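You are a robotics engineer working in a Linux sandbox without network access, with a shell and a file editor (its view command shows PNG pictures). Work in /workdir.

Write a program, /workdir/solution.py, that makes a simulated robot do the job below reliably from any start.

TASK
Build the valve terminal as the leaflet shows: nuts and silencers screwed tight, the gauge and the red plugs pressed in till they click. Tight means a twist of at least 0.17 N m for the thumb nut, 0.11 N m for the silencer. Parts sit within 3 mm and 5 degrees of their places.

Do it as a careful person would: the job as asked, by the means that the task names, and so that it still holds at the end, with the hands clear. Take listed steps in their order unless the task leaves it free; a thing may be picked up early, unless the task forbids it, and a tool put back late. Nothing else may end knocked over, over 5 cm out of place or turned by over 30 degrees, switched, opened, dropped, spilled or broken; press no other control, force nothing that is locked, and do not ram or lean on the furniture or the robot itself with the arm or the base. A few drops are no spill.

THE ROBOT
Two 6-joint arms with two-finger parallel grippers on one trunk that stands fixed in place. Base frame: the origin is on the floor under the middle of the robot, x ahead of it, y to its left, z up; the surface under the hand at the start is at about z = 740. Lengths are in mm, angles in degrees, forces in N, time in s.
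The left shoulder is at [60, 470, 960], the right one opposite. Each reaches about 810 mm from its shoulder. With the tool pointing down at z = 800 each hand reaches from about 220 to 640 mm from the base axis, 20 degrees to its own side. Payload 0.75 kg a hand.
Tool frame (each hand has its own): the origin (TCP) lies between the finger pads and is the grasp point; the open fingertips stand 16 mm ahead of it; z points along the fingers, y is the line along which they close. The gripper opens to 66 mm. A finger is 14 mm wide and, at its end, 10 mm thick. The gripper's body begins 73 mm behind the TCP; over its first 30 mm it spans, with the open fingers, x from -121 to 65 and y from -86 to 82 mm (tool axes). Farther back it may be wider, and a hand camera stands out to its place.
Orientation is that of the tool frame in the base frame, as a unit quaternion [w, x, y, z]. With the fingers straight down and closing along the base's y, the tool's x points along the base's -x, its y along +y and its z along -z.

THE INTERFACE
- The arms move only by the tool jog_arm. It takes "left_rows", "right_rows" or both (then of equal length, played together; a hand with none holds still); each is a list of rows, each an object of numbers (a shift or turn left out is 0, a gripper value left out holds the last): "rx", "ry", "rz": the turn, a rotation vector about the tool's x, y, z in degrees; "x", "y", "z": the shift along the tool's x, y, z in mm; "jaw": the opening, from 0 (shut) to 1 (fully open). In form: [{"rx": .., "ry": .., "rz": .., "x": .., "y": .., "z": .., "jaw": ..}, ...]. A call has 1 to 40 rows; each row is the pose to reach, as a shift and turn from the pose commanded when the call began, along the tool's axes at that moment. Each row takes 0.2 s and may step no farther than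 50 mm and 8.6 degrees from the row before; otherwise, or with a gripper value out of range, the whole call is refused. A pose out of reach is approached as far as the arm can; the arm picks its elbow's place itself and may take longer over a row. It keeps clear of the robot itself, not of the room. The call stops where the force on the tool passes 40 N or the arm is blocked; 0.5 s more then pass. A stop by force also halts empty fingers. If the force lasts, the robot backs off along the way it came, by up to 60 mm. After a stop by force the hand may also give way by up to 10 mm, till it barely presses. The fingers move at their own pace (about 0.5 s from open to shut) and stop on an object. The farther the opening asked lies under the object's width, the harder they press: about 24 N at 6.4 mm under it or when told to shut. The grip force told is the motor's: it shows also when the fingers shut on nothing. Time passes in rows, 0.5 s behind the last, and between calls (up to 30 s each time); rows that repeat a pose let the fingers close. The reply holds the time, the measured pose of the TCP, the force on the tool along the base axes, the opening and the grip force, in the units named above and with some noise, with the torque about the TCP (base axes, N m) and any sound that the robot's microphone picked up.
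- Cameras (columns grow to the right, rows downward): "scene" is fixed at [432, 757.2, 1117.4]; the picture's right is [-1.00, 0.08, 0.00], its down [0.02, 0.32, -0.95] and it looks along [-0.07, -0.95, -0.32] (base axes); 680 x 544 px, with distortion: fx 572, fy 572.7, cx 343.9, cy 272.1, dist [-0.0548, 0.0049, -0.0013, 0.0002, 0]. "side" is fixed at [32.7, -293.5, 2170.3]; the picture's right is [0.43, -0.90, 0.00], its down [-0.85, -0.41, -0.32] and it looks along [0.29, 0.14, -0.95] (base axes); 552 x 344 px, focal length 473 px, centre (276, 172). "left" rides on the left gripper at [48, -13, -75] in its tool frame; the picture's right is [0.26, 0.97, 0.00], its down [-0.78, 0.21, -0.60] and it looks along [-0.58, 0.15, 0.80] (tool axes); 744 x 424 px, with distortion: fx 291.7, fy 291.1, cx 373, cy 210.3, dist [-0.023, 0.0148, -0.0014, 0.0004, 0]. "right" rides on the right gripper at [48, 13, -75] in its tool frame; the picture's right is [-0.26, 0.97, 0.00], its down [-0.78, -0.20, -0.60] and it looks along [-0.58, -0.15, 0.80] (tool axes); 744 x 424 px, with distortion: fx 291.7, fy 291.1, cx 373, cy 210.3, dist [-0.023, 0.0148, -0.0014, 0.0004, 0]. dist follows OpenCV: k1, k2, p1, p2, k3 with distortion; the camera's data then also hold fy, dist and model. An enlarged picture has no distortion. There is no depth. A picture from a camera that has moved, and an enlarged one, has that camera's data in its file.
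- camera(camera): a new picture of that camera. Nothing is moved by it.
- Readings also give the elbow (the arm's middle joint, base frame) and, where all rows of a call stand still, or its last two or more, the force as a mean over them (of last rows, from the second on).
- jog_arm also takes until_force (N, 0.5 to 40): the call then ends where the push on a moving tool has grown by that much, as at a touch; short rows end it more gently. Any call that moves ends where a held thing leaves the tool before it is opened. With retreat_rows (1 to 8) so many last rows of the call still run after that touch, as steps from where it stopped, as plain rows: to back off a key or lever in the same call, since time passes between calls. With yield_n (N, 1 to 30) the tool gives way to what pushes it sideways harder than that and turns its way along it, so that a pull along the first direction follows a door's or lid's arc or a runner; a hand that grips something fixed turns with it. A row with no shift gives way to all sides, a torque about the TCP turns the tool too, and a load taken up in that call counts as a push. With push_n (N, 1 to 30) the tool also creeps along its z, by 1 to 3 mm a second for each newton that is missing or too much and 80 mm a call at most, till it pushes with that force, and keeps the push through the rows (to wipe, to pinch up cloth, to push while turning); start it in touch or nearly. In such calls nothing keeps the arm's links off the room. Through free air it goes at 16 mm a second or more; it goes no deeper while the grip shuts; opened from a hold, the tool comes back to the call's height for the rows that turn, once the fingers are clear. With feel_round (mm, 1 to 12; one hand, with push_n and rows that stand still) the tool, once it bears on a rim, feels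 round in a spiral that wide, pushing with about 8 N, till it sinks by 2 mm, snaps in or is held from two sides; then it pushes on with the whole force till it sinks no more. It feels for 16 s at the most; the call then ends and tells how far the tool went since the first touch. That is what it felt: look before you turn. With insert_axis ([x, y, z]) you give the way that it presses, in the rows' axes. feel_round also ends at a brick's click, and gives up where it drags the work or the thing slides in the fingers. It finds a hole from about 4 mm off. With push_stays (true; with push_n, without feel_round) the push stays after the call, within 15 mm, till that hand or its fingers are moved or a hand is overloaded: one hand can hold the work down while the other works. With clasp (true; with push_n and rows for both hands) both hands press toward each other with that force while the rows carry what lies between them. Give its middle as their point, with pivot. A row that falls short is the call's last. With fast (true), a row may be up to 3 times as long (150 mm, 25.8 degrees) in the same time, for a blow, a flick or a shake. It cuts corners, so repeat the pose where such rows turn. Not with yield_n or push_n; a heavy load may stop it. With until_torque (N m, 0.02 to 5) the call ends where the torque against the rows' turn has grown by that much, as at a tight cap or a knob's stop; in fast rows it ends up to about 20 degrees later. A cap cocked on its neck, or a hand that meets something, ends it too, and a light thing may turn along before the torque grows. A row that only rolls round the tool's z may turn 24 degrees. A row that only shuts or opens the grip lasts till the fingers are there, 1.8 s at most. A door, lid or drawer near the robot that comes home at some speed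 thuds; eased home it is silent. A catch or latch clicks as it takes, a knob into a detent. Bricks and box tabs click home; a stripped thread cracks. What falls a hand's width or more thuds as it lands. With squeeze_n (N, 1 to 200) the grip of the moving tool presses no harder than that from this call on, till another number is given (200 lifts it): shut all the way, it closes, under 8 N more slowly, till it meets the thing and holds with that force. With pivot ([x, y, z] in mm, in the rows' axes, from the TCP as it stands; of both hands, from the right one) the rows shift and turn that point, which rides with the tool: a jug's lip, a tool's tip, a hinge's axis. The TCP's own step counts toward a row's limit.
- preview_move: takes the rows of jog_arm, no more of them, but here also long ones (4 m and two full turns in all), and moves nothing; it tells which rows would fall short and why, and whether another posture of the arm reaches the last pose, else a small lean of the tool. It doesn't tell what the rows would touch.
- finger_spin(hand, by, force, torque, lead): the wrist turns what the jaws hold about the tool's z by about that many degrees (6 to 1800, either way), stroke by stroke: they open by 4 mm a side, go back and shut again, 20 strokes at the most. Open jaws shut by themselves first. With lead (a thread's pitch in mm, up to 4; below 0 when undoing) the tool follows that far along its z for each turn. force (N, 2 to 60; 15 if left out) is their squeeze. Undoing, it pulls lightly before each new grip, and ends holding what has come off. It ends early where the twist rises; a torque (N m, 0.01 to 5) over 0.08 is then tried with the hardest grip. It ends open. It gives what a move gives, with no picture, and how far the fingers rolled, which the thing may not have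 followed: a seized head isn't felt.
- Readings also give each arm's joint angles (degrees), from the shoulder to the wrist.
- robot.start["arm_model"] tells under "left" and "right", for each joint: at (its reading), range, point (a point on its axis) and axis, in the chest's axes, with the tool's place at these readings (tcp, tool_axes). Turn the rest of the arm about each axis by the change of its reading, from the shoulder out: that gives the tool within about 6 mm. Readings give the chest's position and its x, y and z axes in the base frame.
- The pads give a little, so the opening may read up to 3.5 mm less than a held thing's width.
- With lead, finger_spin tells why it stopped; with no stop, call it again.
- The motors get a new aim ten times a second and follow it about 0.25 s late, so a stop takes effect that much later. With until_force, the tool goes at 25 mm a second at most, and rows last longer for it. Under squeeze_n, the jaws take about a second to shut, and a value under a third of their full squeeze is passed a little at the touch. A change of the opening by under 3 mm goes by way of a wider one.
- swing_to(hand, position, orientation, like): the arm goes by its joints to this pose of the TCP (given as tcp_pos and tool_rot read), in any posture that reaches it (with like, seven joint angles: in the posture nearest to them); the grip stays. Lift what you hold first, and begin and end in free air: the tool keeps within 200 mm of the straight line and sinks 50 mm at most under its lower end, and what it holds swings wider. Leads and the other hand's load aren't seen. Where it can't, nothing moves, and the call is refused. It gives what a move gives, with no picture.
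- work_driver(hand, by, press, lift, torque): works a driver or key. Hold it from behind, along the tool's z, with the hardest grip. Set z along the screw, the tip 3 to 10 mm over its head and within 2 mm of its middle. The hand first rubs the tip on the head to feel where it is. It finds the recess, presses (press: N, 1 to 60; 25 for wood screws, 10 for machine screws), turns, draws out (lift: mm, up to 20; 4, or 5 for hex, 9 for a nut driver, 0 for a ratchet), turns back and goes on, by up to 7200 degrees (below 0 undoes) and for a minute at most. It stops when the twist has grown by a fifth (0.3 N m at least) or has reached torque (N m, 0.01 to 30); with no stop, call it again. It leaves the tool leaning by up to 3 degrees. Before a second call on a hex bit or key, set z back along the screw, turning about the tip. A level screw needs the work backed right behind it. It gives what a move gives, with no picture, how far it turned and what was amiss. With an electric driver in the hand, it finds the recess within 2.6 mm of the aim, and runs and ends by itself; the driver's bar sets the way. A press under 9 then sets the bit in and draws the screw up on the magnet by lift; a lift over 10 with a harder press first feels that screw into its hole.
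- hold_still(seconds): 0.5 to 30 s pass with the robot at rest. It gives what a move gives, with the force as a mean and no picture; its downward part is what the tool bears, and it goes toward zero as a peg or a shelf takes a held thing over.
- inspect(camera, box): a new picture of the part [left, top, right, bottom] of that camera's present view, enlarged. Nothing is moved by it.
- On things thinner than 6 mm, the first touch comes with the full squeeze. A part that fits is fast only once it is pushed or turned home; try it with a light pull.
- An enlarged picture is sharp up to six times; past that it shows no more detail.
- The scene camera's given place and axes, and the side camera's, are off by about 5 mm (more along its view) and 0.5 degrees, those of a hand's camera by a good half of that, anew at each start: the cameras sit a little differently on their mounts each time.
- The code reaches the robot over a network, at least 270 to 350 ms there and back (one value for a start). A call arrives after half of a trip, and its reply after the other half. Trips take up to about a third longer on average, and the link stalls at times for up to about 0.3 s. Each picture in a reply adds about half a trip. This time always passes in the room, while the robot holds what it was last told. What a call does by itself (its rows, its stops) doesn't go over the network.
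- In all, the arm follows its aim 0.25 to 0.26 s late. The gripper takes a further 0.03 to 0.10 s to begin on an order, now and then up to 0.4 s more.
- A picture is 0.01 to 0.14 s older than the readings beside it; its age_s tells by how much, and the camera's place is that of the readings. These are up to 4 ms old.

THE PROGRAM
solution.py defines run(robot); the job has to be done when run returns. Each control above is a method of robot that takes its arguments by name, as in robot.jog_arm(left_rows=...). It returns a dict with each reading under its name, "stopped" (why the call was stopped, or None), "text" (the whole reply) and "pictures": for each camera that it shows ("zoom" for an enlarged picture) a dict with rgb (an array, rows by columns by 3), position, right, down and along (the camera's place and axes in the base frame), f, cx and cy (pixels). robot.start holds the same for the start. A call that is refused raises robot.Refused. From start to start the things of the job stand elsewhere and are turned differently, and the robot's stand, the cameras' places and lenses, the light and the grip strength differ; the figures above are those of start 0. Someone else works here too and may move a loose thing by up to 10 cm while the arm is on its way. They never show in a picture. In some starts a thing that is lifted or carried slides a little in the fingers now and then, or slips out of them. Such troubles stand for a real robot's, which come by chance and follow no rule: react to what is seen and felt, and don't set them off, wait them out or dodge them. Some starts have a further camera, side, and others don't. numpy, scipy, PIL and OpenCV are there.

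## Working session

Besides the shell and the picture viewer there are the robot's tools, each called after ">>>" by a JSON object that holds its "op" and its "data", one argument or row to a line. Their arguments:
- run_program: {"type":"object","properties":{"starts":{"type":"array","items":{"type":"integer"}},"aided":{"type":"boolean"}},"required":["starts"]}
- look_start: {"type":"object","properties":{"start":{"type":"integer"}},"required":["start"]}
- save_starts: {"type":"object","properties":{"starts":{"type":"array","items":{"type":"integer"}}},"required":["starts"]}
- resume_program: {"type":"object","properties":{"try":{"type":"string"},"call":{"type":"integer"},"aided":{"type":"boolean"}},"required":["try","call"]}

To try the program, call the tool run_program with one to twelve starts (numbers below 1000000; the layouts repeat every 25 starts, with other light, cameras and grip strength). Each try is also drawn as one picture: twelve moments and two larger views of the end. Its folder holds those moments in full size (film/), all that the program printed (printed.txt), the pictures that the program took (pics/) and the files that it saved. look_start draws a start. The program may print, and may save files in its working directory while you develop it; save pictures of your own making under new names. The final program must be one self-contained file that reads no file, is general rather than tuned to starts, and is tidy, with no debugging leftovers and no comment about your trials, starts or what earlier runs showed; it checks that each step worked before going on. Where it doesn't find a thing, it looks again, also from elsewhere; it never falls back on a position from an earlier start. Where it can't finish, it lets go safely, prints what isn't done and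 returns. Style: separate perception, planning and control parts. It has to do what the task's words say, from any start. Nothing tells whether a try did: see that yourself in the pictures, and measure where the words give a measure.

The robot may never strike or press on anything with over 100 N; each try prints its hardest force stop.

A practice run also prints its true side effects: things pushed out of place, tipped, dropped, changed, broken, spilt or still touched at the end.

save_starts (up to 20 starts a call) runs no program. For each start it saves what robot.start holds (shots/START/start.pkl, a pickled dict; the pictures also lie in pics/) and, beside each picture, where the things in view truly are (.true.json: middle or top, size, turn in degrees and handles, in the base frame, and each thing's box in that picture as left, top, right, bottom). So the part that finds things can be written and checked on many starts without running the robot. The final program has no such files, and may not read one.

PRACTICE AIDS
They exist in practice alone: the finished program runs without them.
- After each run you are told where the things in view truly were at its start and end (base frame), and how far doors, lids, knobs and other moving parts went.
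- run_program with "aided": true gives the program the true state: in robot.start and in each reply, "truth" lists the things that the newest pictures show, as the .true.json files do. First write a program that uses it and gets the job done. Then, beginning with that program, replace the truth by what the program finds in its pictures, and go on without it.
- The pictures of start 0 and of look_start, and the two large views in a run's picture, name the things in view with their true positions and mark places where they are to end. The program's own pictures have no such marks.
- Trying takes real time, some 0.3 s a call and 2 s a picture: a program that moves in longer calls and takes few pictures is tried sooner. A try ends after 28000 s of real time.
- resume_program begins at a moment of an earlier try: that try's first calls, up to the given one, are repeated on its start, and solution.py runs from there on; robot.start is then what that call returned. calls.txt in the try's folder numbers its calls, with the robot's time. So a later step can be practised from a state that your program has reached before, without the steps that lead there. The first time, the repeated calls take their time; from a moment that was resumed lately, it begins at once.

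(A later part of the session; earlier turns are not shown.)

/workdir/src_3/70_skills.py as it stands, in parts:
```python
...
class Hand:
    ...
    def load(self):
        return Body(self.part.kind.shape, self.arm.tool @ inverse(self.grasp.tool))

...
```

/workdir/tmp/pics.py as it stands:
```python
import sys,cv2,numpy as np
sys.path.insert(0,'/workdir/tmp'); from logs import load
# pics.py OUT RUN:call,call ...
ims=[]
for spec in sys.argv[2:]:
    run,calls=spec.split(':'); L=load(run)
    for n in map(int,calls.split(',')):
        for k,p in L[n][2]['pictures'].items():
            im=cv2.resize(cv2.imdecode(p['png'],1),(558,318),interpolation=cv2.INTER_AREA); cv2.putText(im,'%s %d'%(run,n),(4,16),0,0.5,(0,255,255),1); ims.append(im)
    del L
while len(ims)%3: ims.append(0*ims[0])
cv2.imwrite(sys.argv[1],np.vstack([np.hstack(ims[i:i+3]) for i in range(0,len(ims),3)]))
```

```bash
cd /workdir && cat src/30_fit.py src/35_detect.py
```

```text
# ======================================================================================
# Perception: pictures, and fitting a shape's edges to them
# ======================================================================================

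COLOUR_AXES = np.array([[1 / 3, 1 / 3, 1 / 3], [0.8, -0.8, 0], [-0.4, -0.4, 0.8]], np.float32)


class Picture:
    """A picture without distortion. `frame` is the camera's pose: x right, y down, z along."""

    def __init__(self, data):
        self.f, self.centre = float(data["f"]), np.array([data["cx"], data["cy"]], float)
        rgb = np.ascontiguousarray(data["rgb"][..., :3])
        if data.get("dist") is not None:
            lens = np.array([[self.f, 0, data["cx"] - 0.5], [0, data["fy"], data["cy"] - 0.5], [0, 0, 1]])
            plain = np.array([[self.f, 0, data["cx"] - 0.5], [0, self.f, data["cy"] - 0.5], [0, 0, 1]])
            maps = cv2.initUndistortRectifyMap(lens, np.array(data["dist"]), None, plain, rgb.shape[1::-1], cv2.CV_32F)
            rgb = cv2.remap(rgb, *maps, cv2.INTER_CUBIC, borderMode=cv2.BORDER_REPLICATE)
        self.centre -= 0.5
        self.rgb = rgb
        self.size = np.array(rgb.shape[1::-1])
        axes = np.column_stack([data["right"], data["down"], data["along"]])
        self.frame = pose(data["position"], Rotation.from_matrix(axes).as_matrix())
        self._blurred = {}

    def mat_colour(self):
        """The colour in which the mat shows, or None when little of it does."""
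        colours = self.rgb[::4, ::4].reshape(-1, 3).astype(float)
        red, green, blue = colours.T
        mat = colours[(green > 1.1 * red) & (green < 1.65 * red) & (green > 0.97 * blue) & (green > 60)]
        return np.median(mat, axis=0) if len(mat) > 0.04 * len(colours) else None

    def balance(self, mat_colour):
        """Takes out the camera's brightness and colour cast."""
        rgb = self.rgb * (np.array(MAT) / mat_colour)
        glare = self.rgb.max(2) > 250
        rgb[glare] = rgb[glare].max(1, keepdims=True)
        self.rgb = np.clip(rgb.round(), 0, 255).astype(np.uint8)

    def project(self, points):
        """Pixels of points given in the camera's frame."""
        return points[..., :2] / np.maximum(points[..., 2:], 1e-3) * self.f + self.centre

    def rays(self, pixels):
        flat = (pixels - self.centre) / self.f
        return np.concatenate([flat, np.ones_like(flat[..., :1])], -1)

    def shows(self, pixels, margin=0.0):
        return np.all((pixels >= margin) & (pixels <= self.size - 1 - margin), axis=-1)

    def colours_at(self, pixels, blur):
        """Brightness and two colour differences at a two-dimensional array of pixels."""
        if blur not in self._blurred:
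            self._blurred[blur] = cv2.GaussianBlur(self.rgb.astype(np.float32) @ COLOUR_AXES.T, (0, 0), blur)
        pixels = pixels.astype(np.float32)
        return cv2.remap(self._blurred[blur], pixels, None, cv2.INTER_LINEAR, borderMode=cv2.BORDER_REPLICATE)


@dataclass
class Hits:
    depth: np.ndarray
    body: np.ndarray
    solid: np.ndarray
    normal: np.ndarray
    colour: np.ndarray


def cast_rays(bodies, rays):
    """What rays from the camera meet first; the bodies' frames are given in the camera's frame."""
    count = len(rays)
    hits = Hits(np.full(count, np.inf), np.full(count, -1), np.full(count, -1), np.zeros((count, 3)),
                np.zeros((count, 3)))
    for index, body in enumerate(bodies):
        rotation = body.frame[:3, :3]
        depth, solid, normal = body.shape.cast(-body.frame[:3, 3] @ rotation, rays @ rotation)
        nearer = depth < hits.depth
        hits.depth[nearer], hits.body[nearer], hits.solid[nearer] = depth[nearer], index, solid[nearer]
        hits.normal[nearer] = normal[nearer] @ rotation.T
        hits.colour[nearer] = body.shape.colours[solid[nearer]]
    return hits


def expected_colours(hits, up):
    """The colours that hits should show, and by how much the light may change their brightness."""
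    level = np.clip(hits.normal @ up, 0, 1)
    colours = hits.colour @ COLOUR_AXES.T * (0.62 + 0.38 * level)[:, None]
    return colours, colours[:, 0] * (0.3 - 0.18 * level) + 4


@dataclass
class EdgeSamples:
    """Points on a shape's visible edges, with the change of colour that is expected across each."""
    edge: np.ndarray
    share: np.ndarray
    points: np.ndarray
    pixels: np.ndarray
    normals: np.ndarray
    contrast: np.ndarray

    def pick(self, chosen):
        return EdgeSamples(*(values[chosen] for values in vars(self).values()))


def sample_edges(picture, body, others, up, step, guard):
    """Samples the body's edges, leaving out what is hidden or lies within `guard` pixels of a nearer thing."""
    shape = body.shape
    edges = shape.facing_edges(inverse(body.frame)[:3, 3])
    ends = apply(body.frame, shape.edge_ends[edges])
    lengths = np.linalg.norm(ends[:, 1] - ends[:, 0], axis=1) * picture.f / np.maximum(ends[..., 2].mean(1), 40)
    along = np.r_[0, np.cumsum(lengths)]
    marks = np.arange(step / 2, along[-1], step)
    which = np.searchsorted(along, marks) - 1
    share = (marks - along[which]) / lengths[which]
    direction = ends[which, 1] - ends[which, 0]
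    seen = ends[which, 0] + share[:, None] * direction
    pixels = picture.project(seen)
    tangent = picture.project(seen + 0.1 * unit(direction)) - pixels
    normals = unit(tangent[:, ::-1] * [1, -1])
    samples = EdgeSamples(edges[which], share, apply(inverse(body.frame), seen), pixels, normals, seen)
    samples = samples.pick((seen[:, 2] > 15) & picture.shows(pixels, 4))
    if len(samples.edge) > 1500:
        samples = samples.pick(np.linspace(0, len(samples.edge) - 1, 1500).astype(int))
    count, depth = len(samples.edge), samples.contrast[:, 2]
    offsets = np.array([-1.0, 1.0, 0.0, -guard, guard])[:, None, None]
    hits = cast_rays([body] + others, picture.rays((samples.pixels + offsets * samples.normals).reshape(-1, 2)))
    colours, doubt = expected_colours(hits, up)
    colours, doubt = colours.reshape(5, count, 3), doubt.reshape(5, count)
    owner, solid, near = hits.body.reshape(5, count), hits.solid.reshape(5, count), hits.depth.reshape(5, count)
    normal = hits.normal.reshape(5, count, 3)
    visible = (near[2] > depth - 0.4) & ((owner[:2] == 0) & (solid[:2] == shape.edge_owner[samples.edge])).any(0)
    visible &= ~((owner[3:] > 0) & (near[3:] < depth - 2 - 3 * guard * depth / picture.f)).any(0)
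    alike = np.all(hits.colour[:count] == hits.colour[count:2 * count], axis=1)
    visible &= ~alike | (np.sum(normal[0] * normal[1], 1) < 0.5)
    contrast = colours[1] - colours[0]
    contrast[:, 0] = np.sign(contrast[:, 0]) * np.maximum(np.abs(contrast[:, 0]) - 0.8 * (doubt[0] + doubt[1]), 0)
    contrast[alike | (owner[:2] < 0).any(0)] = 0
    samples.contrast = contrast
    return samples.pick(visible)


def edge_response(picture, samples, pixels, pitch):
    """How strongly the picture shows each sample's edge at pixels (samples x places x 2), from 0 to 1."""
    across = samples.normals[:, None] * pitch
    change = picture.colours_at(pixels + across, 0.8 * pitch) - picture.colours_at(pixels - across, 0.8 * pitch)
    known = np.linalg.norm(samples.contrast, axis=1) > 10
    signed = np.einsum("npk,nk->np", change, unit(samples.contrast))
    strength = np.where(known[:, None], np.maximum(signed, 0), 0.6 * np.linalg.norm(change, axis=2))
    return strength / (strength + 12)


def find_edges(picture, samples, pitch, reach):
    """The three best edges across each sample: their offsets in pixels and their strengths."""
    offsets = np.arange(-reach - 1, reach + 2) * pitch
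    response = edge_response(picture, samples, samples.pixels[:, None] + offsets[:, None] * samples.normals[:, None],
                             pitch)
    before, here, after = response[:, :-2], response[:, 1:-1], response[:, 2:]
    peaks = np.where((here > before) & (here >= after) & (here > 0.17), here, 0)
    places = offsets[1:-1] + pitch * 0.5 * (before - after) / np.minimum(before - 2 * here + after, -1e-6)
    best = np.argsort(-peaks, axis=1)[:, :3]
    strengths = np.take_along_axis(peaks, best, 1)
    return np.where(strengths > 0, np.take_along_axis(places, best, 1), 1e3), strengths


def edges_shown(picture, samples, frame):
    """For each sample with a clear contrast: whether the picture shows it there when the shape has that pose."""
    samples = samples.pick(np.linalg.norm(samples.contrast, axis=1) > 10)
    if not len(samples.edge):
        return np.zeros(0, bool)
    seen = apply(frame, samples.points)
    across = samples.normals * (1 + 0.4 * picture.f / seen[:, 2:])
    colours = picture.colours_at(picture.project(seen) + np.array([-across, across]), 0.8)
    change = np.sum((colours[1] - colours[0]) * unit(samples.contrast), axis=1)
    return change > 4 + 0.08 * np.linalg.norm(samples.contrast, axis=1)


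def best_shift(picture, samples, pitch, reach):
    """The shift of all samples within the picture at which they meet the most edges."""
    samples = samples.pick(np.linspace(0, len(samples.edge) - 1, min(len(samples.edge), 250)).astype(int))
    line = np.arange(-int(reach / pitch), int(reach / pitch) + 1) * pitch
    shifts = np.stack(np.meshgrid(line, line), -1).reshape(-1, 2)
    scores = edge_response(picture, samples, samples.pixels[:, None] + shifts, pitch).mean(0)
    return shifts[np.argmax(scores * (1 - 0.15 * np.sum(shifts ** 2, 1) / reach ** 2))]


def pixel_jacobian(picture, frame, points, normals):
    """How far points move along their normals in the picture for a twist in the body's frame."""
    seen = apply(frame, points)
    pull = np.c_[normals, -np.sum(normals * seen[:, :2], 1) / seen[:, 2]] * (picture.f / seen[:, 2:])
    pull = pull @ frame[:3, :3]
    return np.c_[pull, np.radians(np.cross(points, pull))]


@dataclass
class Fit:
    """A shape's pose in the camera's frame; `information` is what the pictures alone tell of its twist."""
    frame: np.ndarray
    information: np.ndarray
    support: float
    samples: int


def fit_shape(pictures, shape, guess, prior, others, up, slack):
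    """Fits the shape to pictures taken from one place.

    `guess` is its pose in the camera's frame, `prior` the covariance of a twist about that pose, `others`
    are the bodies round it, and `slack` (mm) is how far to the side it is looked for."""
    frame, weight_of_prior = guess, np.linalg.inv(prior)
    distance = max(apply(guess, shape.middle)[2], 60)
    sharpest = max(picture.f for picture in pictures)
    coarse = np.clip(slack * sharpest / distance / 6, 1, max(1, min(shape.radius, 25) * sharpest / distance / 12))
    pitches = [2 ** level for level in range(int(round(np.log2(coarse))), -1, -1)]
    samples = sample_edges(pictures[0], Body(shape, frame), others, up, 3, 2)
    if len(samples.edge) > 10 and slack * pictures[0].f / distance > 4:
        pitch = max(1, int(pitches[0] * pictures[0].f / sharpest))
        shift = best_shift(pictures[0], samples, pitch, min(slack * pictures[0].f / distance, 25 * pitch))
        frame = moved(frame, np.r_[shift, 0] * np.median(apply(frame, samples.points)[:, 2]) / pictures[0].f)
    for pitch, reach in [(pitches[0], 6)] + [(pitch, 4) for pitch in pitches] + [(1, 3)]:
        found = []
        for picture in pictures:
            own = max(1, int(round(pitch * picture.f / sharpest)))
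            samples = sample_edges(picture, Body(shape, frame), others, up, 3, 2 + own * reach / 2)
            if len(samples.edge):
                found.append((picture, samples, own, *find_edges(picture, samples, own, reach)))
        if not found:
            return Fit(guess, np.zeros((6, 6)), 0.0, 0)
        for tolerance in reach * np.array([0.6, 0.45, 0.35, 0.3]):
            information, pull = np.zeros((6, 6)), np.zeros(6)
            for picture, samples, own, offsets, strengths in found:
                now = np.sum((picture.project(apply(frame, samples.points)) - samples.pixels) * samples.normals, 1)
                misses = offsets - now[:, None]
                scale = np.maximum(tolerance * own, 0.12 * picture.f / distance)
                weights = strengths / (1 + (misses / scale) ** 2) ** 2
                chosen = weights.argmax(1)[:, None]
                miss, weight = np.take_along_axis(misses, chosen, 1)[:, 0], np.take_along_axis(weights, chosen, 1)[:, 0]
                noise = 0.5 * own + 0.1 * picture.f / distance
                weight = weight * min(1.0, 60 / len(miss)) / noise ** 2
                jacobian = pixel_jacobian(picture, frame, samples.points, samples.normals)
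                information += jacobian.T @ (jacobian * weight[:, None])
                pull += jacobian.T @ (miss * weight)
            away = pose_twist(inverse(guess) @ frame)
            frame = frame @ twist_pose(np.linalg.solve(information + weight_of_prior, pull - weight_of_prior @ away))
    shown = np.concatenate([edges_shown(picture, samples, frame) for picture, samples, *_ in found])
    return Fit(frame, information, shown.sum() / max(len(shown), 1), len(shown))


def dial_turn(picture, frame):
    """How far a fitted gauge must be turned about its axis to match the green arc on its dial."""
    ring = circle(ARC_RADIUS, DIAL_HEIGHT, corners=180)
    green = -picture.colours_at(picture.project(apply(frame, ring))[None], 1)[0, :, 1]
    return heading(np.clip((green - np.median(green)) / np.ptp(green) - 0.25, 0, 0.25) @ ring) - ARC_ANGLE


# ======================================================================================
# Perception: finding loose things in wide pictures
# ======================================================================================

PALETTE = np.array([MAT, ALUMINIUM, GREY, DARK, BLACK, WHITE, BLUE, GREEN, ORANGE, RED, BRASS, OLIVE, BRONZE], float)
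SHADES = np.array([(0.62, 1.45), (0.25, 1.3), (0.28, 1.3), (0.25, 1.7), (0.2, 2.0), (0.4, 1.2)] + 7 * [(0.33, 1.3)])
WORST_MISFIT = 90
UNKNOWN = -1


def palette_indices(colours):
    return np.linalg.norm(np.asarray(colours, float)[..., None, :] - PALETTE, axis=-1).argmin(-1)


def colour_misfits(rgb):
    """How badly each colour of the palette explains each pixel, in any shade that the light may give it."""
    rgb = cv2.GaussianBlur(rgb.astype(np.float32), (0, 0), 0.6)
    power = np.sum(rgb ** 2, 2)
    misfits = []
    for colour, shades in zip(PALETTE.astype(np.float32), SHADES.astype(np.float32)):
        along, strength = rgb @ colour, colour @ colour
        shade = np.clip(along / strength, *shades)
        doubt = 3 + 0.017 * np.sqrt(power) + 0.17 * shade * max(0, np.linalg.norm(colour - colour.mean()) - 20)
        misfits.append(np.clip(10 * (power - 2 * shade * along + shade ** 2 * strength) / doubt ** 2, 0, WORST_MISFIT))
    return np.array(misfits).astype(np.uint8)


class View:
    """A wide picture, with what each pixel should show of the things that are known so far."""

    def __init__(self, picture, camera):
        self.picture, self.camera, self.eye = picture, camera, camera[:3, 3]
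        self.misfits = colour_misfits(picture.rgb)
        self.depth = np.full(picture.rgb.shape[:2], np.inf, np.float32)
        self.expected = np.full(picture.rgb.shape[:2], UNKNOWN, np.int8)
        self._background = None

    def add(self, body, colours_known=True):
        seen = Body(body.shape, inverse(self.camera) @ body.frame)
        corners, size = apply(seen.frame, body.shape.corners), self.picture.size
        outline = self.picture.project(corners) if corners[:, 2].min() > 1 else np.array([0 * size, size])
        (left, top), (right, bottom) = (np.clip([outline.min(0), outline.max(0) + 2], 0, size) // 2).astype(int)
        if right <= left or bottom <= top or corners[:, 2].max() < 1:
            return
        hits = cast_rays([seen], self.picture.rays(2 * grid(range(top, bottom), range(left, right))[:, ::-1] + 0.5))
        colours = palette_indices(body.shape.colours)[hits.solid] if colours_known else np.full(len(hits.solid), UNKNOWN)
        depth, colours = (values.reshape(bottom - top, -1).repeat(2, 0).repeat(2, 1) for values in (hits.depth, colours))
        window = np.s_[2 * top:2 * bottom, 2 * left:2 * right]
        nearer = depth < self.depth[window]
        self.depth[window][nearer], self.expected[window][nearer] = depth[nearer], colours[nearer]
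        self._background = None

    @property
    def background(self):
        """How badly the known things explain each pixel; below zero where nothing can be told."""
        if self._background is None:
            self._background = np.full(self.expected.shape, WORST_MISFIT, np.int16)
            for index in np.unique(self.expected):
                reach = 11 if index == UNKNOWN else 5
                near = cv2.dilate((self.expected == index).astype(np.uint8), np.ones((reach, reach), np.uint8)) > 0
                self._background[near] = np.minimum(self._background[near],
                                                    -1 if index == UNKNOWN else self.misfits[index][near])
            self._background[[0, -1]] = self._background[:, [0, -1]] = -1
        return self._background

    def _look_up(self, points, shifts):
        """The pixel of each point at each shift, as a flat index, and whether it shows."""
        rotation, picture = self.camera[:3, :3], self.picture
        x, y, z = (((points - self.eye) @ rotation).T[:, None].astype(np.float32)
                   + (shifts @ rotation).T[..., None].astype(np.float32))
        scale = np.float32(picture.f) / np.maximum(z, 1)
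        u, v = (np.clip(values * scale + np.float32(centre + 0.5), 0, size - 1).astype(np.int32)
                for values, centre, size in zip((x, y), picture.centre, picture.size))
        pixel = v * picture.size[0] + u
        return pixel, (z < self.depth.take(pixel) + 6) & (self.background.take(pixel) >= 0)

    def shows(self, points):
        return self._look_up(points, np.zeros((1, 3)))[1][0]

    def evidence(self, points, colours, shifts):
        """For each shift: how much better points of these colours would explain the picture, and how many show."""
        pixel, shown = self._look_up(points, shifts)
        gain = self.background.take(pixel) - self.misfits.take(pixel + colours * self.depth.size)
        return np.sum(gain * shown, -1) / WORST_MISFIT, shown.sum(-1)

    def blobs(self, shape):
        """Directions from the eye toward the patches in this shape's colour that nothing known explains."""
        mask = self.misfits[palette_indices(shape.colours[0])] < 0.35 * WORST_MISFIT
        mask &= self.background > 0.6 * WORST_MISFIT
        _, _, stats, middles = cv2.connectedComponentsWithStats(mask.astype(np.uint8))
        u, v = middles[1:].round().astype(int).T
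        area = stats[1:, 4] * (np.minimum(self.depth[v, u], 600) / self.picture.f) ** 2
        chosen = (area > 45) & (area < 2500 + 8 * shape.radius ** 2) & (stats[1:, 4] > 14)
        return self.picture.rays(middles[1:][chosen]) @ self.camera[:3, :3].T


@functools.cache
def surface_points(shape, direction, step):
    """Points of the shape that show along a direction, `step` mm apart across it, and their colours."""
    along = unit(np.array(direction))
    across = turn_between(Z, along)[:, :2].T
    reach = 1.1 * np.abs((shape.corners - shape.middle) @ across.T).max(0)
    rays = 400 * along + grid(span(reach[0], step), span(reach[1], step)) @ across
    eye = shape.middle - 400 * along
    depth, solid, _ = shape.cast(eye, rays)
    hit = solid >= 0
    return eye + rays[hit] * depth[hit, None], palette_indices(shape.colours)[solid[hit]]


@dataclass
class Match:
    """A pose of a thing; `score` is the area (mm²) of the pictures that it explains, `quality` the share."""
    frame: np.ndarray
    score: float
    quality: float


def best_match(views, shape, frames, shifts, step):
    """The best of these poses of the shape, each tried at all of the level shifts."""
    best = Match(frames[0], -np.inf, 0.0)
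    for frame in frames:
        gain, shown, whole = np.zeros(len(shifts)), np.zeros(len(shifts)), 1
        for view in views:
            direction = np.round(5 * unit(shape.middle - (view.eye - frame[:3, 3]) @ frame[:3, :3]))
            points, colours = surface_points(shape, tuple(direction), step)
            more = view.evidence(apply(frame, points), colours, shifts)
            gain, shown, whole = gain + more[0], shown + more[1], max(whole, len(points))
        index = gain.argmax()
        if gain[index] * step ** 2 > best.score:
            best = Match(moved(frame, shifts[index]), gain[index] * step ** 2, gain[index] / max(shown[index], whole))
    return best


def refined(views, shape, match, yaws, reach, step):
    """The best pose near a match."""
    middle = apply(match.frame, shape.middle)
    frames = [pose(middle) @ yawed(yaw) @ moved(match.frame, -middle) for yaw in yaws]
    return best_match(views, shape, frames, grid(span(reach, reach / 3), span(reach, reach / 3), [0]), step)


def clearest(views, point, count):
    """The views that show the most round this point, from the nearest."""
    around = point + grid(span(16, 8), span(16, 8), [0])
    merits = np.array([view.shows(around).mean() ** 2 / np.linalg.norm(point - view.eye) for view in views])
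    return [views[index] for index in np.argsort(-merits)[:count] if merits[index] > 0]


def match_at_rest(views, kind, rest, eye, ray, level):
    """The best pose of a part that rests that way on the level, with its first solid on the ray."""
    shape, on_end = kind.shape, kind.is_round and abs(rest[2, 2]) > 0.9
    turn_step, step = (6, 3.0) if kind is BAR else (20, max(1.8, shape.radius / 11))
    frames = [yawed(yaw) @ rest for yaw in ([0] if on_end else range(0, 180 if kind is BAR else 360, turn_step))]
    keys = [apply(frame, shape.centres[0]) for frame in frames]
    frames = [moved(frame, eye + ray * (level + key[2] - eye[2]) / ray[2] - key) for frame, key in zip(frames, keys)]
    match = best_match(views, shape, frames, grid(span(8, 4), span(8, 4), [0]), step)
    for scale in (1.0, 0.5):
        if kind is BAR:
            match = best_match(views, shape, [match.frame], np.outer(span(90, 5), match.frame[:3, 1]), step)
        match = refined(views, shape, match, [0] if on_end else scale * span(turn_step / 2, turn_step / 4), 5 * scale, step)
    return match


def match_at_blob(views, kind, eye, ray, level):
    """The pose at rest on that level in which a part of this kind best explains a patch of its colour.

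    Standing upright is favoured, and tried again where another rest does better."""
    matches = []
    views = clearest(views, eye + ray * (level + 15 - eye[2]) / ray[2], 3)
    for rest in kind.rests():
        matches.append(match_at_rest(views, kind, rest, eye, ray, level))
        if matches[-1].quality > (0.72 if kind.is_round else 0.5):
            break
    best = max(matches, key=lambda match: match.score)
    if best is matches[0]:
        return best
    again = match_at_rest(views, kind, kind.rests()[0], apply(best.frame, kind.shape.centres[0]), -Z, level)
    standing = max(matches[0], again, key=lambda match: match.score)
    return standing if 1.25 * standing.score > best.score else best


def find_parts(views, kind, count, levels_under):
    """Poses of at most `count` parts of this kind, which then count as known in the views.

    `levels_under(eye, ray)` gives the heights of the faces on which a thing seen that way may rest."""
    blobs = [(view.eye, ray) for view in views for ray in view.blobs(kind.shape) if ray[2] < -0.1]
    blobs.sort(key=lambda blob: unit(blob[1])[2])
    matches, tried = [], []
    for eye, ray in blobs:
        if sum(match.quality > 0.55 for match in matches) >= 2 * count:
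            break
        if any(np.linalg.norm(np.cross(unit(ray), point - eye)) < reach for point, reach in tried):
            continue
        for level in levels_under(eye, ray):
            match = match_at_blob(views, kind, eye, ray, level)
            tried.append((eye + ray * (level + 15 - eye[2]) / ray[2], 8))
            if match.quality > 0.3:
                matches.append(match)
            if match.quality > 0.5:
                tried.append((apply(match.frame, kind.shape.centres[0]), kind.shape.radii[0] * 0.8))
    found = []
    while matches and len(found) < count:
        match = matches.pop(int(np.argmax([match.score * match.quality for match in matches])))
        middle = apply(match.frame, kind.shape.middle)
        again = best_match(clearest(views, middle, 5), kind.shape, [match.frame], np.zeros((1, 3)), 2.0)
        note('match', kind.name, middle, match.frame[2, :3], heading(match.frame[:, 0]), match.score, match.quality, again.quality)
        if again.quality > 0.3:
            found.append(match.frame)
            for view in views:
                view.add(Body(kind.shape, match.frame))
    return found


def bar_slide(picture, frame, others):
    """How far a bar whose long edges fit must slide along itself to cover the brass that the picture shows."""
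    half = int(BAR.shape.corners[:, 1].max())
    seen = apply(frame, grid((-5.5, 5.5), span(half + 70, 1), [10]))
    pixels = picture.project(seen)
    shown = picture.shows(pixels, 2) & (seen[:, 2] > 15) & (cast_rays(others, picture.rays(pixels)).depth > seen[:, 2] - 8)
    bright, reddish, bluish = picture.colours_at(pixels[None], 1)[0].T
    is_brass = (bluish < -0.22 * bright) & (np.abs(reddish - 0.15 * bright) < 0.25 * bright)
    votes = (shown * np.where(is_brass, 1, -1)).reshape(2, -1).sum(0)
    slides = span(70, 1)
    return slides[np.argmax(np.convolve(votes, np.ones(2 * half + 1), "valid") - 0.3 * np.abs(slides))]


def find_leaflet(views, station):
    """The leaflet's pose; it stands somewhere behind the manifold and faces the robot."""
    behind = station @ pose((370, -60, -MANIFOLD_HEIGHT))
    match = best_match(views, LEAFLET, [behind @ yawed(yaw) for yaw in span(36, 9)],
                       grid(span(140, 20), span(300, 30), [0]), 25)
    for scale in (1.0, 0.5, 0.2):
        match = refined(views, LEAFLET, match, scale * span(6, 2), 24 * scale, 12)
    note('leaflet', match.frame[:3, 3], heading(match.frame[:, 0]), match.quality)
    return match.frame if match.quality > 0.15 else None
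```

```bash
cd /workdir && sed -n 80,84p runs/028_start116/calls.txt | cut -c1-150; sed -n 899,902p runs/028_start109/calls.txt | cut -c1-150; ./py tmp/pics.py tmp/a.png 028_start116:81,82,104 028_start109:900,946,949
```

```text
80 233.1 s camera
81 265.7 s jog_arm
82 266.0 s camera
83 266.5 s inspect
84 287.5 s jog_arm
899 1701.9 s jog_arm
900 1702.2 s camera
901 1702.8 s inspect
902 1713.5 s jog_arm
```

View /workdir/tmp/a.png

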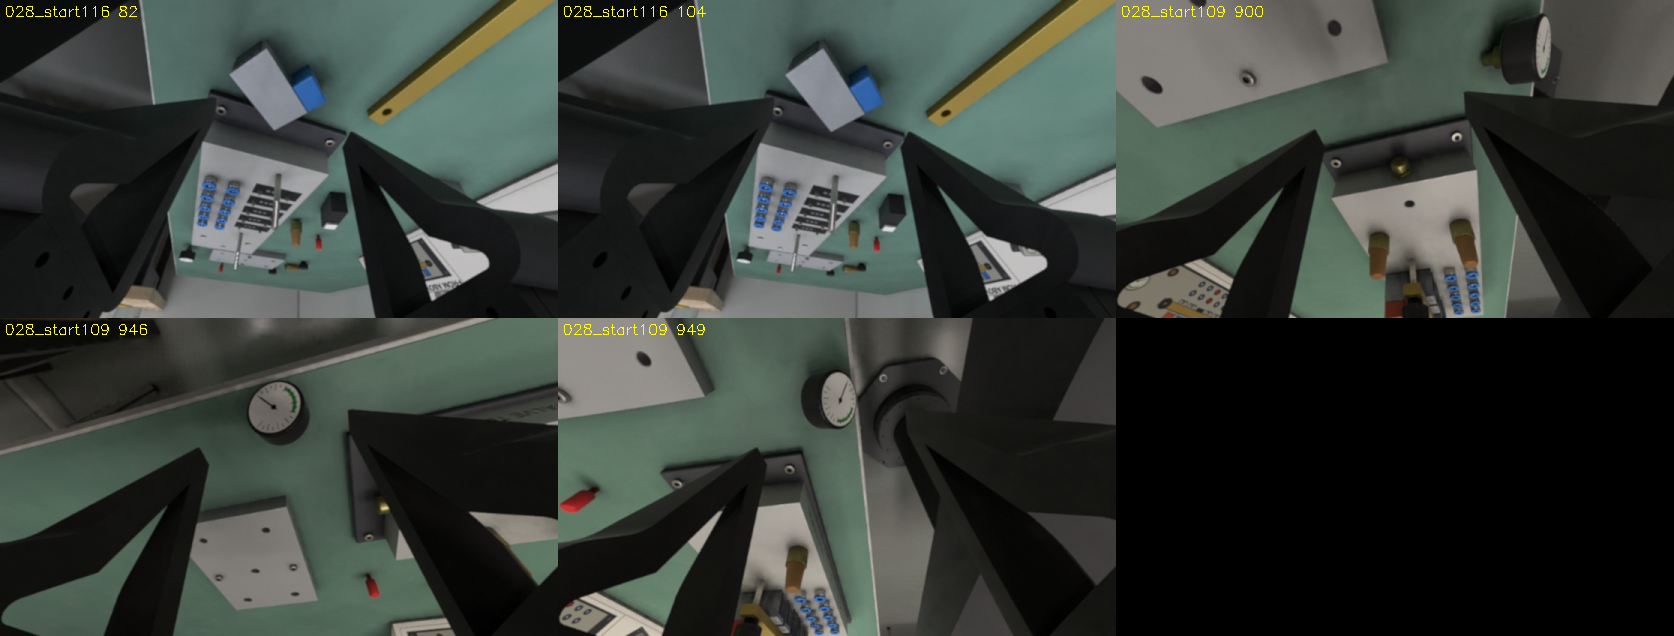

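```bash
cd /workdir && grep -h "TROUBLE" runs/028_start1{00,01,02,04,10,11,18,21,22}/notes.txt | cut -c1-200; for r in 100 109 110; do ./py - <<EOF
import sys; sys.path.insert(0,'/workdir/tmp'); from logs import load
L=load('028_start$r')
for i,(m,k,r) in enumerate(L):
    if r and r.get('stopped') and 'limit' in str(r['stopped']): print($r,i,m,{a:b for a,b in k.items() if 'rows' not in a},r['stopped'][:120])
EOF
done; ./nt 028_start110 1280 1554 | cut -c1-210 | grep -v "steer\|arrive" | head -70
```

```text
[200 417] TROUBLE the blue valve on place 4 the left arm did not get where it should (stopped in row 8 (left hand): the held thing left the tool; the commanded pose is now the measured one)
[1229 2224] TROUBLE the silencer in the near exhaust the right arm did not get where it should (stopped (right hand): the held thing left the tool; the commanded pose is now the measured one)
[1348 2475] TROUBLE the red plug in the near port of the blanked place the right fingers met something on their way down
[1382 2564] TROUBLE the red plug in the near port of the blanked place the right fingers met something on their way down
[1418 2656] TROUBLE the red plug in the near port of the blanked place the right arm did not get where it should (stopped (right hand): the force on the tool passed its limit at 41 N (the readings are
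[403 763] TROUBLE the clamp bar over the studs the right arm did not get where it should (stopped in row 8 (right hand): the held thing left the tool; the commanded pose is now the measured one)
100 524 jog_arm {'push_n': 12.0, 'feel_round': 4, 'insert_axis': [0.02998234037550512, -0.010067486780295181, 0.9994997273514066]} stopped in row 3 (right hand): the force on the tool passed its limit at 40 N (the readings are from after the stop); th
109 433 jog_arm {'push_n': 12.0, 'feel_round': 4, 'insert_axis': [0.015477188300789702, 0.0192999757950135, 0.9996939369510119]} stopped in row 3 (right hand): the force on the tool passed its limit at 40 N (the readings are from after the stop); th
110 1417 swing_to {'hand': 'right', 'position': [368.9474707313203, -264.39244983424715, 771.5122170797437], 'orientation': [-0.21772989115841773, 0.6812694504378976, 0.6731687851912077, 0.18790800153368203], 'like': [16.863707945877, 26.557183030795006, 0.0, 124.93684948541375, 61.67061001005012, 37.576207624670815, 54.23693189702687]} stopped (right hand): the force on the tool passed its limit at 41 N (the readings are from after the stop); the command
[1285 2344] press 4.41 [-0.2 0.33 -4.41 -0.42 -0.1 1.05]
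[1287 2347] pressed 12.0 [-0.83 0.34 0.69 -0.43 -0.12 0.88] snap
[1294 2357] truth seat right gauge [2.15 4.63 -1.02] yaw 1.05 tilt 0.23 0 [397.0, -218.0, 785.0] -91.0
[1294 2357] check the gauge in its port 0.0 [0.19 -0.06 -0.51 -0.21 0.27 -1.]
[1294 2357] DONE the gauge in its port
[1297 2382] truth loose right red plug [4.37 3.38 0.46] yaw 15.56 tilt 0.16 0 [354.0, -360.0, 754.0] -102.0
[1297 2382] seen red plug [-0.57 -1.91 0.69 0.16 -0.01 3.56] 0.0
[1297 2382] pick right 0.7 [-0. -0. 30.1 -68.88 166.3 0.] 12 28.0 [358.36 -356.67 771.06] [0. 0. -1.]
[1306 2395] lowered [-0.14 0.31 1.12 -0.27 -0.05 0.88]
[1307 2396] gripped 10.9 12 [0.14 -0.31 1.12 -0.21 -0.17 0.88]
[1325 2425] press 5.18 [-0.23 0.71 -5.18 -0.15 -0.03 0.49]
[1327 2429] pressed 12.0 [-0.58 0.04 -0.5 -0.4 0.03 0.44] snap
[1334 2439] truth seat right red plug [-2.22 3.62 0.14] yaw 44.16 tilt 0.67 0 [377.0, -38.0, 791.0] -133.0
[1334 2439] check the red plug in the far port of the blanked place 0.0 [-0.02 0.01 1.5 0.37 -0.65 -0.05]
[1334 2439] DONE the red plug in the far port of the blanked place
[1338 2460] truth loose right red plug [2.87 4.29 -0.62] yaw -174.52 tilt 89.98 90 [360.0, -257.0, 754.0] 95.0
[1338 2460] seen red plug [1.08 -0.43 1.61 5.25 0.02 0.] 0.0
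[1338 2460] pick right 13.24 [12.89 -1.7 13.5 65.57 -74.77 -74.77] 27 43.0 [363.03 -254.4 766.27] [-0.01 0.13 -0.99]
[1348 2475] TROUBLE the red plug in the near port of the blanked place the right fingers met something on their way down
[1369 2530] leaflet [796.53 -96.22 739.27] 2.9 0.78
[1369 2530] stock [('red plug', 363.0, -251.0, 751.0)]
[1372 2549] truth loose right red plug [2.79 3.62 -0.3] yaw -179.87 tilt 89.91 90 [360.0, -257.0, 754.0] 95.0
[1372 2549] seen red plug [2.39 -2.44 0.04 -1.78 0.09 -0.] 0.0
[1372 2549] pick right 13.07 [12.89 -1.7 13.5 -72.67 -63.73 63.73] 27 43.0 [362.98 -255.06 766.59] [-0.01 0.13 -0.99]
[1382 2564] TROUBLE the red plug in the near port of the blanked place the right fingers met something on their way down
[1403 2619] leaflet [797.33 -94.62 739.27] 2.5 0.78
[1403 2619] stock [('red plug', 362.0, -251.0, 751.0)]
[1407 2639] truth loose right red plug [2.82 4.53 -0.53] yaw -175.66 tilt 89.86 90 [360.0, -257.0, 754.0] 95.0
[1407 2639] seen red plug [2.15 -1.93 -0.31 -1.57 0.14 0.01] 0.0
[1407 2639] pick right 15.05 [12.9 -7.45 13.5 -80.93 -46.72 46.72] 27 43.0 [363.62 -259.88 766.38] [-0.05 0.5 -0.87]
[1417 2654] TEXT swing_to stopped (right hand): the force on the tool passed its limit at 41 N (the readings are from after the stop); the commanded pose is now the measured one
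[1418 2656] TROUBLE the red plug in the near port of the blanked place the right arm did not get where it should (stopped (right hand): the force on the tool passed its limit at 41 N (the readings are from afte
[1439 2711] leaflet [795.73 -95.42 739.27] 2.7 0.78
[1439 2711] stock [('red plug', 363.0, -251.0, 751.0)]
[1442 2731] truth loose right red plug [2.72 3.56 -0.85] yaw 179.59 tilt 89.89 90 [360.0, -257.0, 754.0] 95.0
[1442 2731] seen red plug [1.83 -2.18 0.03 0.72 0.11 -0.] 0.0
[1442 2731] pick right 15.07 [12.89 -1.7 13.5 -72.67 -63.73 63.73] 27 43.0 [362.91 -255.13 766.04] [-0.01 0.13 -0.99]
[1455 2748] lowered [1.38 0.67 0.3 -0.29 -0.03 -0.26]
[1456 2750] gripped 26.6 27 [-0.57 -1.44 0.23 0.03 0.29 -0.26]
[1470 2772] set down -1.38
[1479 2786] truth loose right red plug [8.36 8. -0.87] yaw 51.69 tilt 90.09 90 [486.0, -484.0, 746.0] -154.0
[1479 2786] seen red plug [1.23 -0.84 -0.54 -2.4 0.08 0.02] -0.91
[1479 2786] pick right 6.68 [11.82 -0. 28.07 -161.44 0. 79.61] 12 28.0 [500.97 -489. 757.84] [-0.28 0.54 -0.79]
[1487 2798] lowered [1.32 -0.34 0.07 -0.2 0.14 0.66]
[1488 2800] gripped 10.9 12 [0.67 -1.02 0.6 -0.57 0.12 0.39]
[1502 2822] set down 0.56
[1510 2834] truth loose right red plug [8.06 7.7 -1.4] yaw -144.69 tilt 0.35 0 [488.0, -483.0, 754.0] 115.0
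[1510 2834] seen red plug [2.88 -0.28 -0.74 -0.1 0.18 0.75] -0.91
[1510 2834] pick right 0.39 [0. 0. 30.1 166.3 68.88 -0.] 12 28.0 [495.97 -475.25 770.12] [0.01 -0. -1.]
[1519 2847] lowered [0.03 0.51 0.52 -0.11 0.41 0.45]
[1520 2848] gripped 11.0 12 [-0.48 -0.17 0.52 -0.43 -0.01 0.45]
[1539 2878] press 5.94 [-0.19 -0.07 -5.94 -0.15 0.07 0.5]
[1541 2881] pressed 12.0 [-0.85 -0.44 0.27 -0.62 0.02 0.44] snap
[1547 2890] truth seat right red plug [-1.86 3.11 0.72] yaw 50.15 tilt 1.16 0 [353.0, -38.0, 791.0] -139.0
[1547 2890] check the red plug in the near port of the blanked place 0.0 [-0.09 0.02 1.72 0.75 -0.98 -0.1]
[1547 2890] DONE the red plug in the near port of the blanked place
[1550 2897] truth seat right gauge [2.43 4.85 -0.42] yaw 1.11 tilt 0.18 0 [397.0, -218.0, 785.0] -91.0
[1550 2897] check the gauge in its port 0.0 [0.18 -0.06 -0.45 -0.16 0.24 -0.99]
[1553 2903] truth seat right red plug [-1.62 3.85 0.02] yaw 44.28 tilt 0.59 0 [377.0, -38.0, 791.0] -133.0
[1553 2903] check the red plug in the far port of the blanked place 0.0 [0.05 -0.05 1.13 -0.44 -0.22 0.03]
[1554 2912] CPU 416.53
```

```bash
cd /workdir && cat exp/dev.py exp/main.py; cat tmp/logs.py; cat exp/data.py | head -60
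```

```text
# ---- development only ----
import pickle, time, traceback
np.set_printoptions(precision=2, suppress=True, linewidth=200)
NOTES = []
CLOCK = [0, 0.0]
TRUTH = []
TIME_CAP = [1e9]
def note(*a):
    import io
    s = io.StringIO(); print('[%d %.0f]' % tuple(CLOCK), *[round(x, 2) if isinstance(x, float) else x for x in a], file=s); NOTES.append(s.getvalue())
def pack(reply):
    r = dict(reply)
    if r.get('pictures'):
        r['pictures'] = {k: {**{a: b for a, b in p.items() if a != 'rgb'}, 'png': cv2.imencode('.png', np.ascontiguousarray(p['rgb'][:, :, ::-1]), [cv2.IMWRITE_PNG_COMPRESSION, 1])[1]} for k, p in r['pictures'].items()}
    return r
def unpack(reply):
    r = dict(reply)
    if r.get('pictures'):
        r['pictures'] = {k: {**p, 'rgb': cv2.imdecode(p['png'], 1)[:, :, ::-1]} for k, p in r['pictures'].items()}
    return r
class EndOfLog(BaseException): pass
def load_log(run):
    import glob
    with open(glob.glob('/workdir/runs/%s*/log.pkl' % run)[0], 'rb') as f:
        while True:
            try: x = pickle.load(f)
            except EOFError: return
            if isinstance(x, list): yield from x
            else: yield x
class Recorder:
    """Logs calls; the first `upto` calls are answered from an old log."""
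    def __init__(s, robot, old=None, upto=0):
        s.robot, s.old, s.upto, s.n = robot, old, upto, 0
        s.start = unpack(next(old)[2]) if old else robot.start
        s.Refused = robot.Refused if robot else ValueError
        s.file = open('log.pkl', 'wb') if robot else None
        s.write(('start', {}, pack(s.start)))
    def write(s, entry):
        s.n += 1
        if s.file: pickle.dump(entry, s.file); s.file.flush()
    def __getattr__(s, name):
        def call(**kw):
            n = s.n; CLOCK[0] = n
            if n <= s.upto:
                entry = next(s.old, None)
                if entry is None: raise EndOfLog()
                if entry[0] != name: note('REPLAY DIFFERS', n, name, entry[0]); print(NOTES[-1]); raise EndOfLog()
                s.write(entry); r = entry[2]
                if isinstance(r, str): raise s.Refused(r)
                r = unpack(r)
            else:
                if s.robot is None: raise EndOfLog()
                try: r = getattr(s.robot, name)(**kw)
                except s.Refused as e:
                    s.write((name, kw, str(e))); note('REFUSED', name, e); raise
                s.write((name, kw, pack(r)))
            if 'time' in r: CLOCK[1] = r['time']
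            if name == 'camera': TRUTH[:] = r.get('truth') or []
            if name == 'inspect': TRUTH.extend(r.get('truth') or [])
            if CLOCK[1] > TIME_CAP[0]: print('time cap'); raise EndOfLog()
            extra = [l for l in r.get('text', '').split('\n') if l and not l.startswith(('time', 'left_', 'right_', 'chest', 'left joints allow', 'right joints allow', 'truth', 'stops so far'))]
            if extra and name not in ('camera', 'inspect'): note('TEXT', name, ' | '.join(extra)[:400])
            return r
        return call
REPLAY = None
def dev_run(robot, job):
    old, upto = (load_log(REPLAY[0]), REPLAY[1]) if REPLAY else (None, 0)
    rec = Recorder(robot, old, upto)
    try: job(rec)
    except EndOfLog: pass
    except Exception: note(traceback.format_exc()); print(traceback.format_exc()[-400:])
    finally:
        note('CPU', time.process_time())
        if robot is not None: open('notes.txt', 'w').write(''.join(NOTES))
    return rec
DEV_STOP = True
DRAW = None
SHAPE_NAMES = {id(MANIFOLD): 'manifold', **{id(k.shape): k.name for k in KINDS}}
def draw(pic, bodies, others, up):
    im = pic.rgb[:, :, ::-1].copy()
    for i, b in enumerate(bodies):
        s = sample_edges(pic, b, bodies[:i] + bodies[i + 1:] + others, up, 3, 1)
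        for p, c in zip(s.pixels, s.contrast):
            q = np.round(p).astype(int); im[q[1], q[0]] = (0, 255, 255) if np.linalg.norm(c) > 10 else (255, 0, 255)
    return im
def note_fit(eye, shape, guess, fit, others):
    note('fit', SHAPE_NAMES[id(shape)], fit.support, fit.samples, pose_twist(inverse(guess) @ fit.frame))
    if DRAW and DRAW[0] <= CLOCK[0] <= DRAW[1]:
        for k, pic in enumerate(eye.pictures):
            cv2.imwrite('/workdir/tmp/v/%04d_%d_%s_%d.png' % (CLOCK[0], len(NOTES), SHAPE_NAMES[id(shape)].split()[0], k), draw(pic, [Body(shape, fit.frame)], others, inverse(eye.camera)[:3, 2]))
def note_truth(tag, kind, frame, eye):
    names = {BAR: 'clamp bar', NUT: 'thumb nut', SILENCER: 'silencer', PLUG: 'blanking plug', GAUGE: 'pressure gauge', BLANK: 'blanking block'}
    items = [t for t in TRUTH if t['name'] == names.get(kind, 'solenoid valve')]
    if frame is None: note('truth', tag, kind.name, 'unseen', [(t['centre'], t['yaw'], t['tilt']) for t in items][:3])
    elif items:
        middle = apply(frame, kind.shape.middle); t = min(items, key=lambda t: np.linalg.norm(middle - t['centre']))
        note('truth', tag, eye.hand, kind.name, middle - t['centre'], 'yaw', wrap(heading(frame[:, 0]) - t['yaw'] - 90), 'tilt', angle_between(frame[:3, 2], Z), t['tilt'], t['centre'], t['yaw'])
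def run(robot): dev_run(robot, job)
import pickle,glob
def load(run):
    L=[]
    with open(glob.glob('/workdir/runs/%s*/log.pkl'%run)[0],'rb') as f:
        while True:
            try: x=pickle.load(f)
            except EOFError: return L
            if isinstance(x,list): return x
            L.append(x)
# offline helpers: survey logs with truth
def load_log(run): return pickle.load(open(f'/workdir/runs/{run}/log.pkl','rb'))
ORDER=['blue valve','green valve','blanking block','blue valve','orange valve']
def truth_things(L):
    out={}
    for e in L:
        if isinstance(e[2],dict):
            for t in e[2].get('truth',[]): out[(t['name'],tuple(t['centre']))]=t
    return list(out.values())
```

```bash
cd /workdir && sed -n 1336,1349p runs/028_start110/calls.txt | tr '\n' ';'; ./nt 028_start110 1338 1349 | cut -c1-150;  ./nt 028_start110 1407 1418 | cut -c1-150; ./py - <<'EOF'
import sys,cv2,numpy as np
sys.path.insert(0,'/workdir/tmp'); from logs import load
L=load('028_start110'); ims=[]
for n in (1337,1338,1405,1406,1407,1441,1442):
    for k,p in (L[n][2].get('pictures') or {}).items():
        im=cv2.resize(cv2.imdecode(p['png'],1),(744,424)); cv2.putText(im,str(n),(4,16),0,0.5,(0,255,255),1); ims.append(im)
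ims=ims[:6]
while len(ims)%2: ims.append(0*ims[0])
cv2.imwrite('tmp/a.png',np.vstack([np.hstack(ims[i:i+2]) for i in range(0,len(ims),2)]))
EOF
```

```text
1336 2460.2 s jog_arm;1337 2460.5 s camera;1338 2461.1 s inspect;1339 2464.6 s jog_arm;1340 2465.8 s jog_arm;1341 2467.5 s jog_arm;1342 2468.6 s swing_to;1343 2469.7 s swing_to;1344 2470.8 s swing_to;1345 2471.8 s swing_to;1346 2472.9 s swing_to;1347 2474.0 s swing_to;1348 2475.1 s swing_to;1349 2477.7 s jog_arm;[1338 2460] truth loose right red plug [2.87 4.29 -0.62] yaw -174.52 tilt 89.98 90 [360.0, -257.0, 754.0] 95.0
[1338 2460] seen red plug [1.08 -0.43 1.61 5.25 0.02 0.] 0.0
[1338 2460] pick right 13.24 [12.89 -1.7 13.5 65.57 -74.77 -74.77] 27 43.0 [363.03 -254.4 766.27] [-0.01 0.13 -0.99]
[1348 2475] TROUBLE the red plug in the near port of the blanked place the right fingers met something on their way down
[1407 2639] truth loose right red plug [2.82 4.53 -0.53] yaw -175.66 tilt 89.86 90 [360.0, -257.0, 754.0] 95.0
[1407 2639] seen red plug [2.15 -1.93 -0.31 -1.57 0.14 0.01] 0.0
[1407 2639] pick right 15.05 [12.9 -7.45 13.5 -80.93 -46.72 46.72] 27 43.0 [363.62 -259.88 766.38] [-0.05 0.5 -0.87]
[1417 2654] TEXT swing_to stopped (right hand): the force on the tool passed its limit at 41 N (the readings are from after the stop); the commanded p
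[1418 2656] TROUBLE the red plug in the near port of the blanked place the right arm did not get where it should (stopped (right hand): the force on t
```

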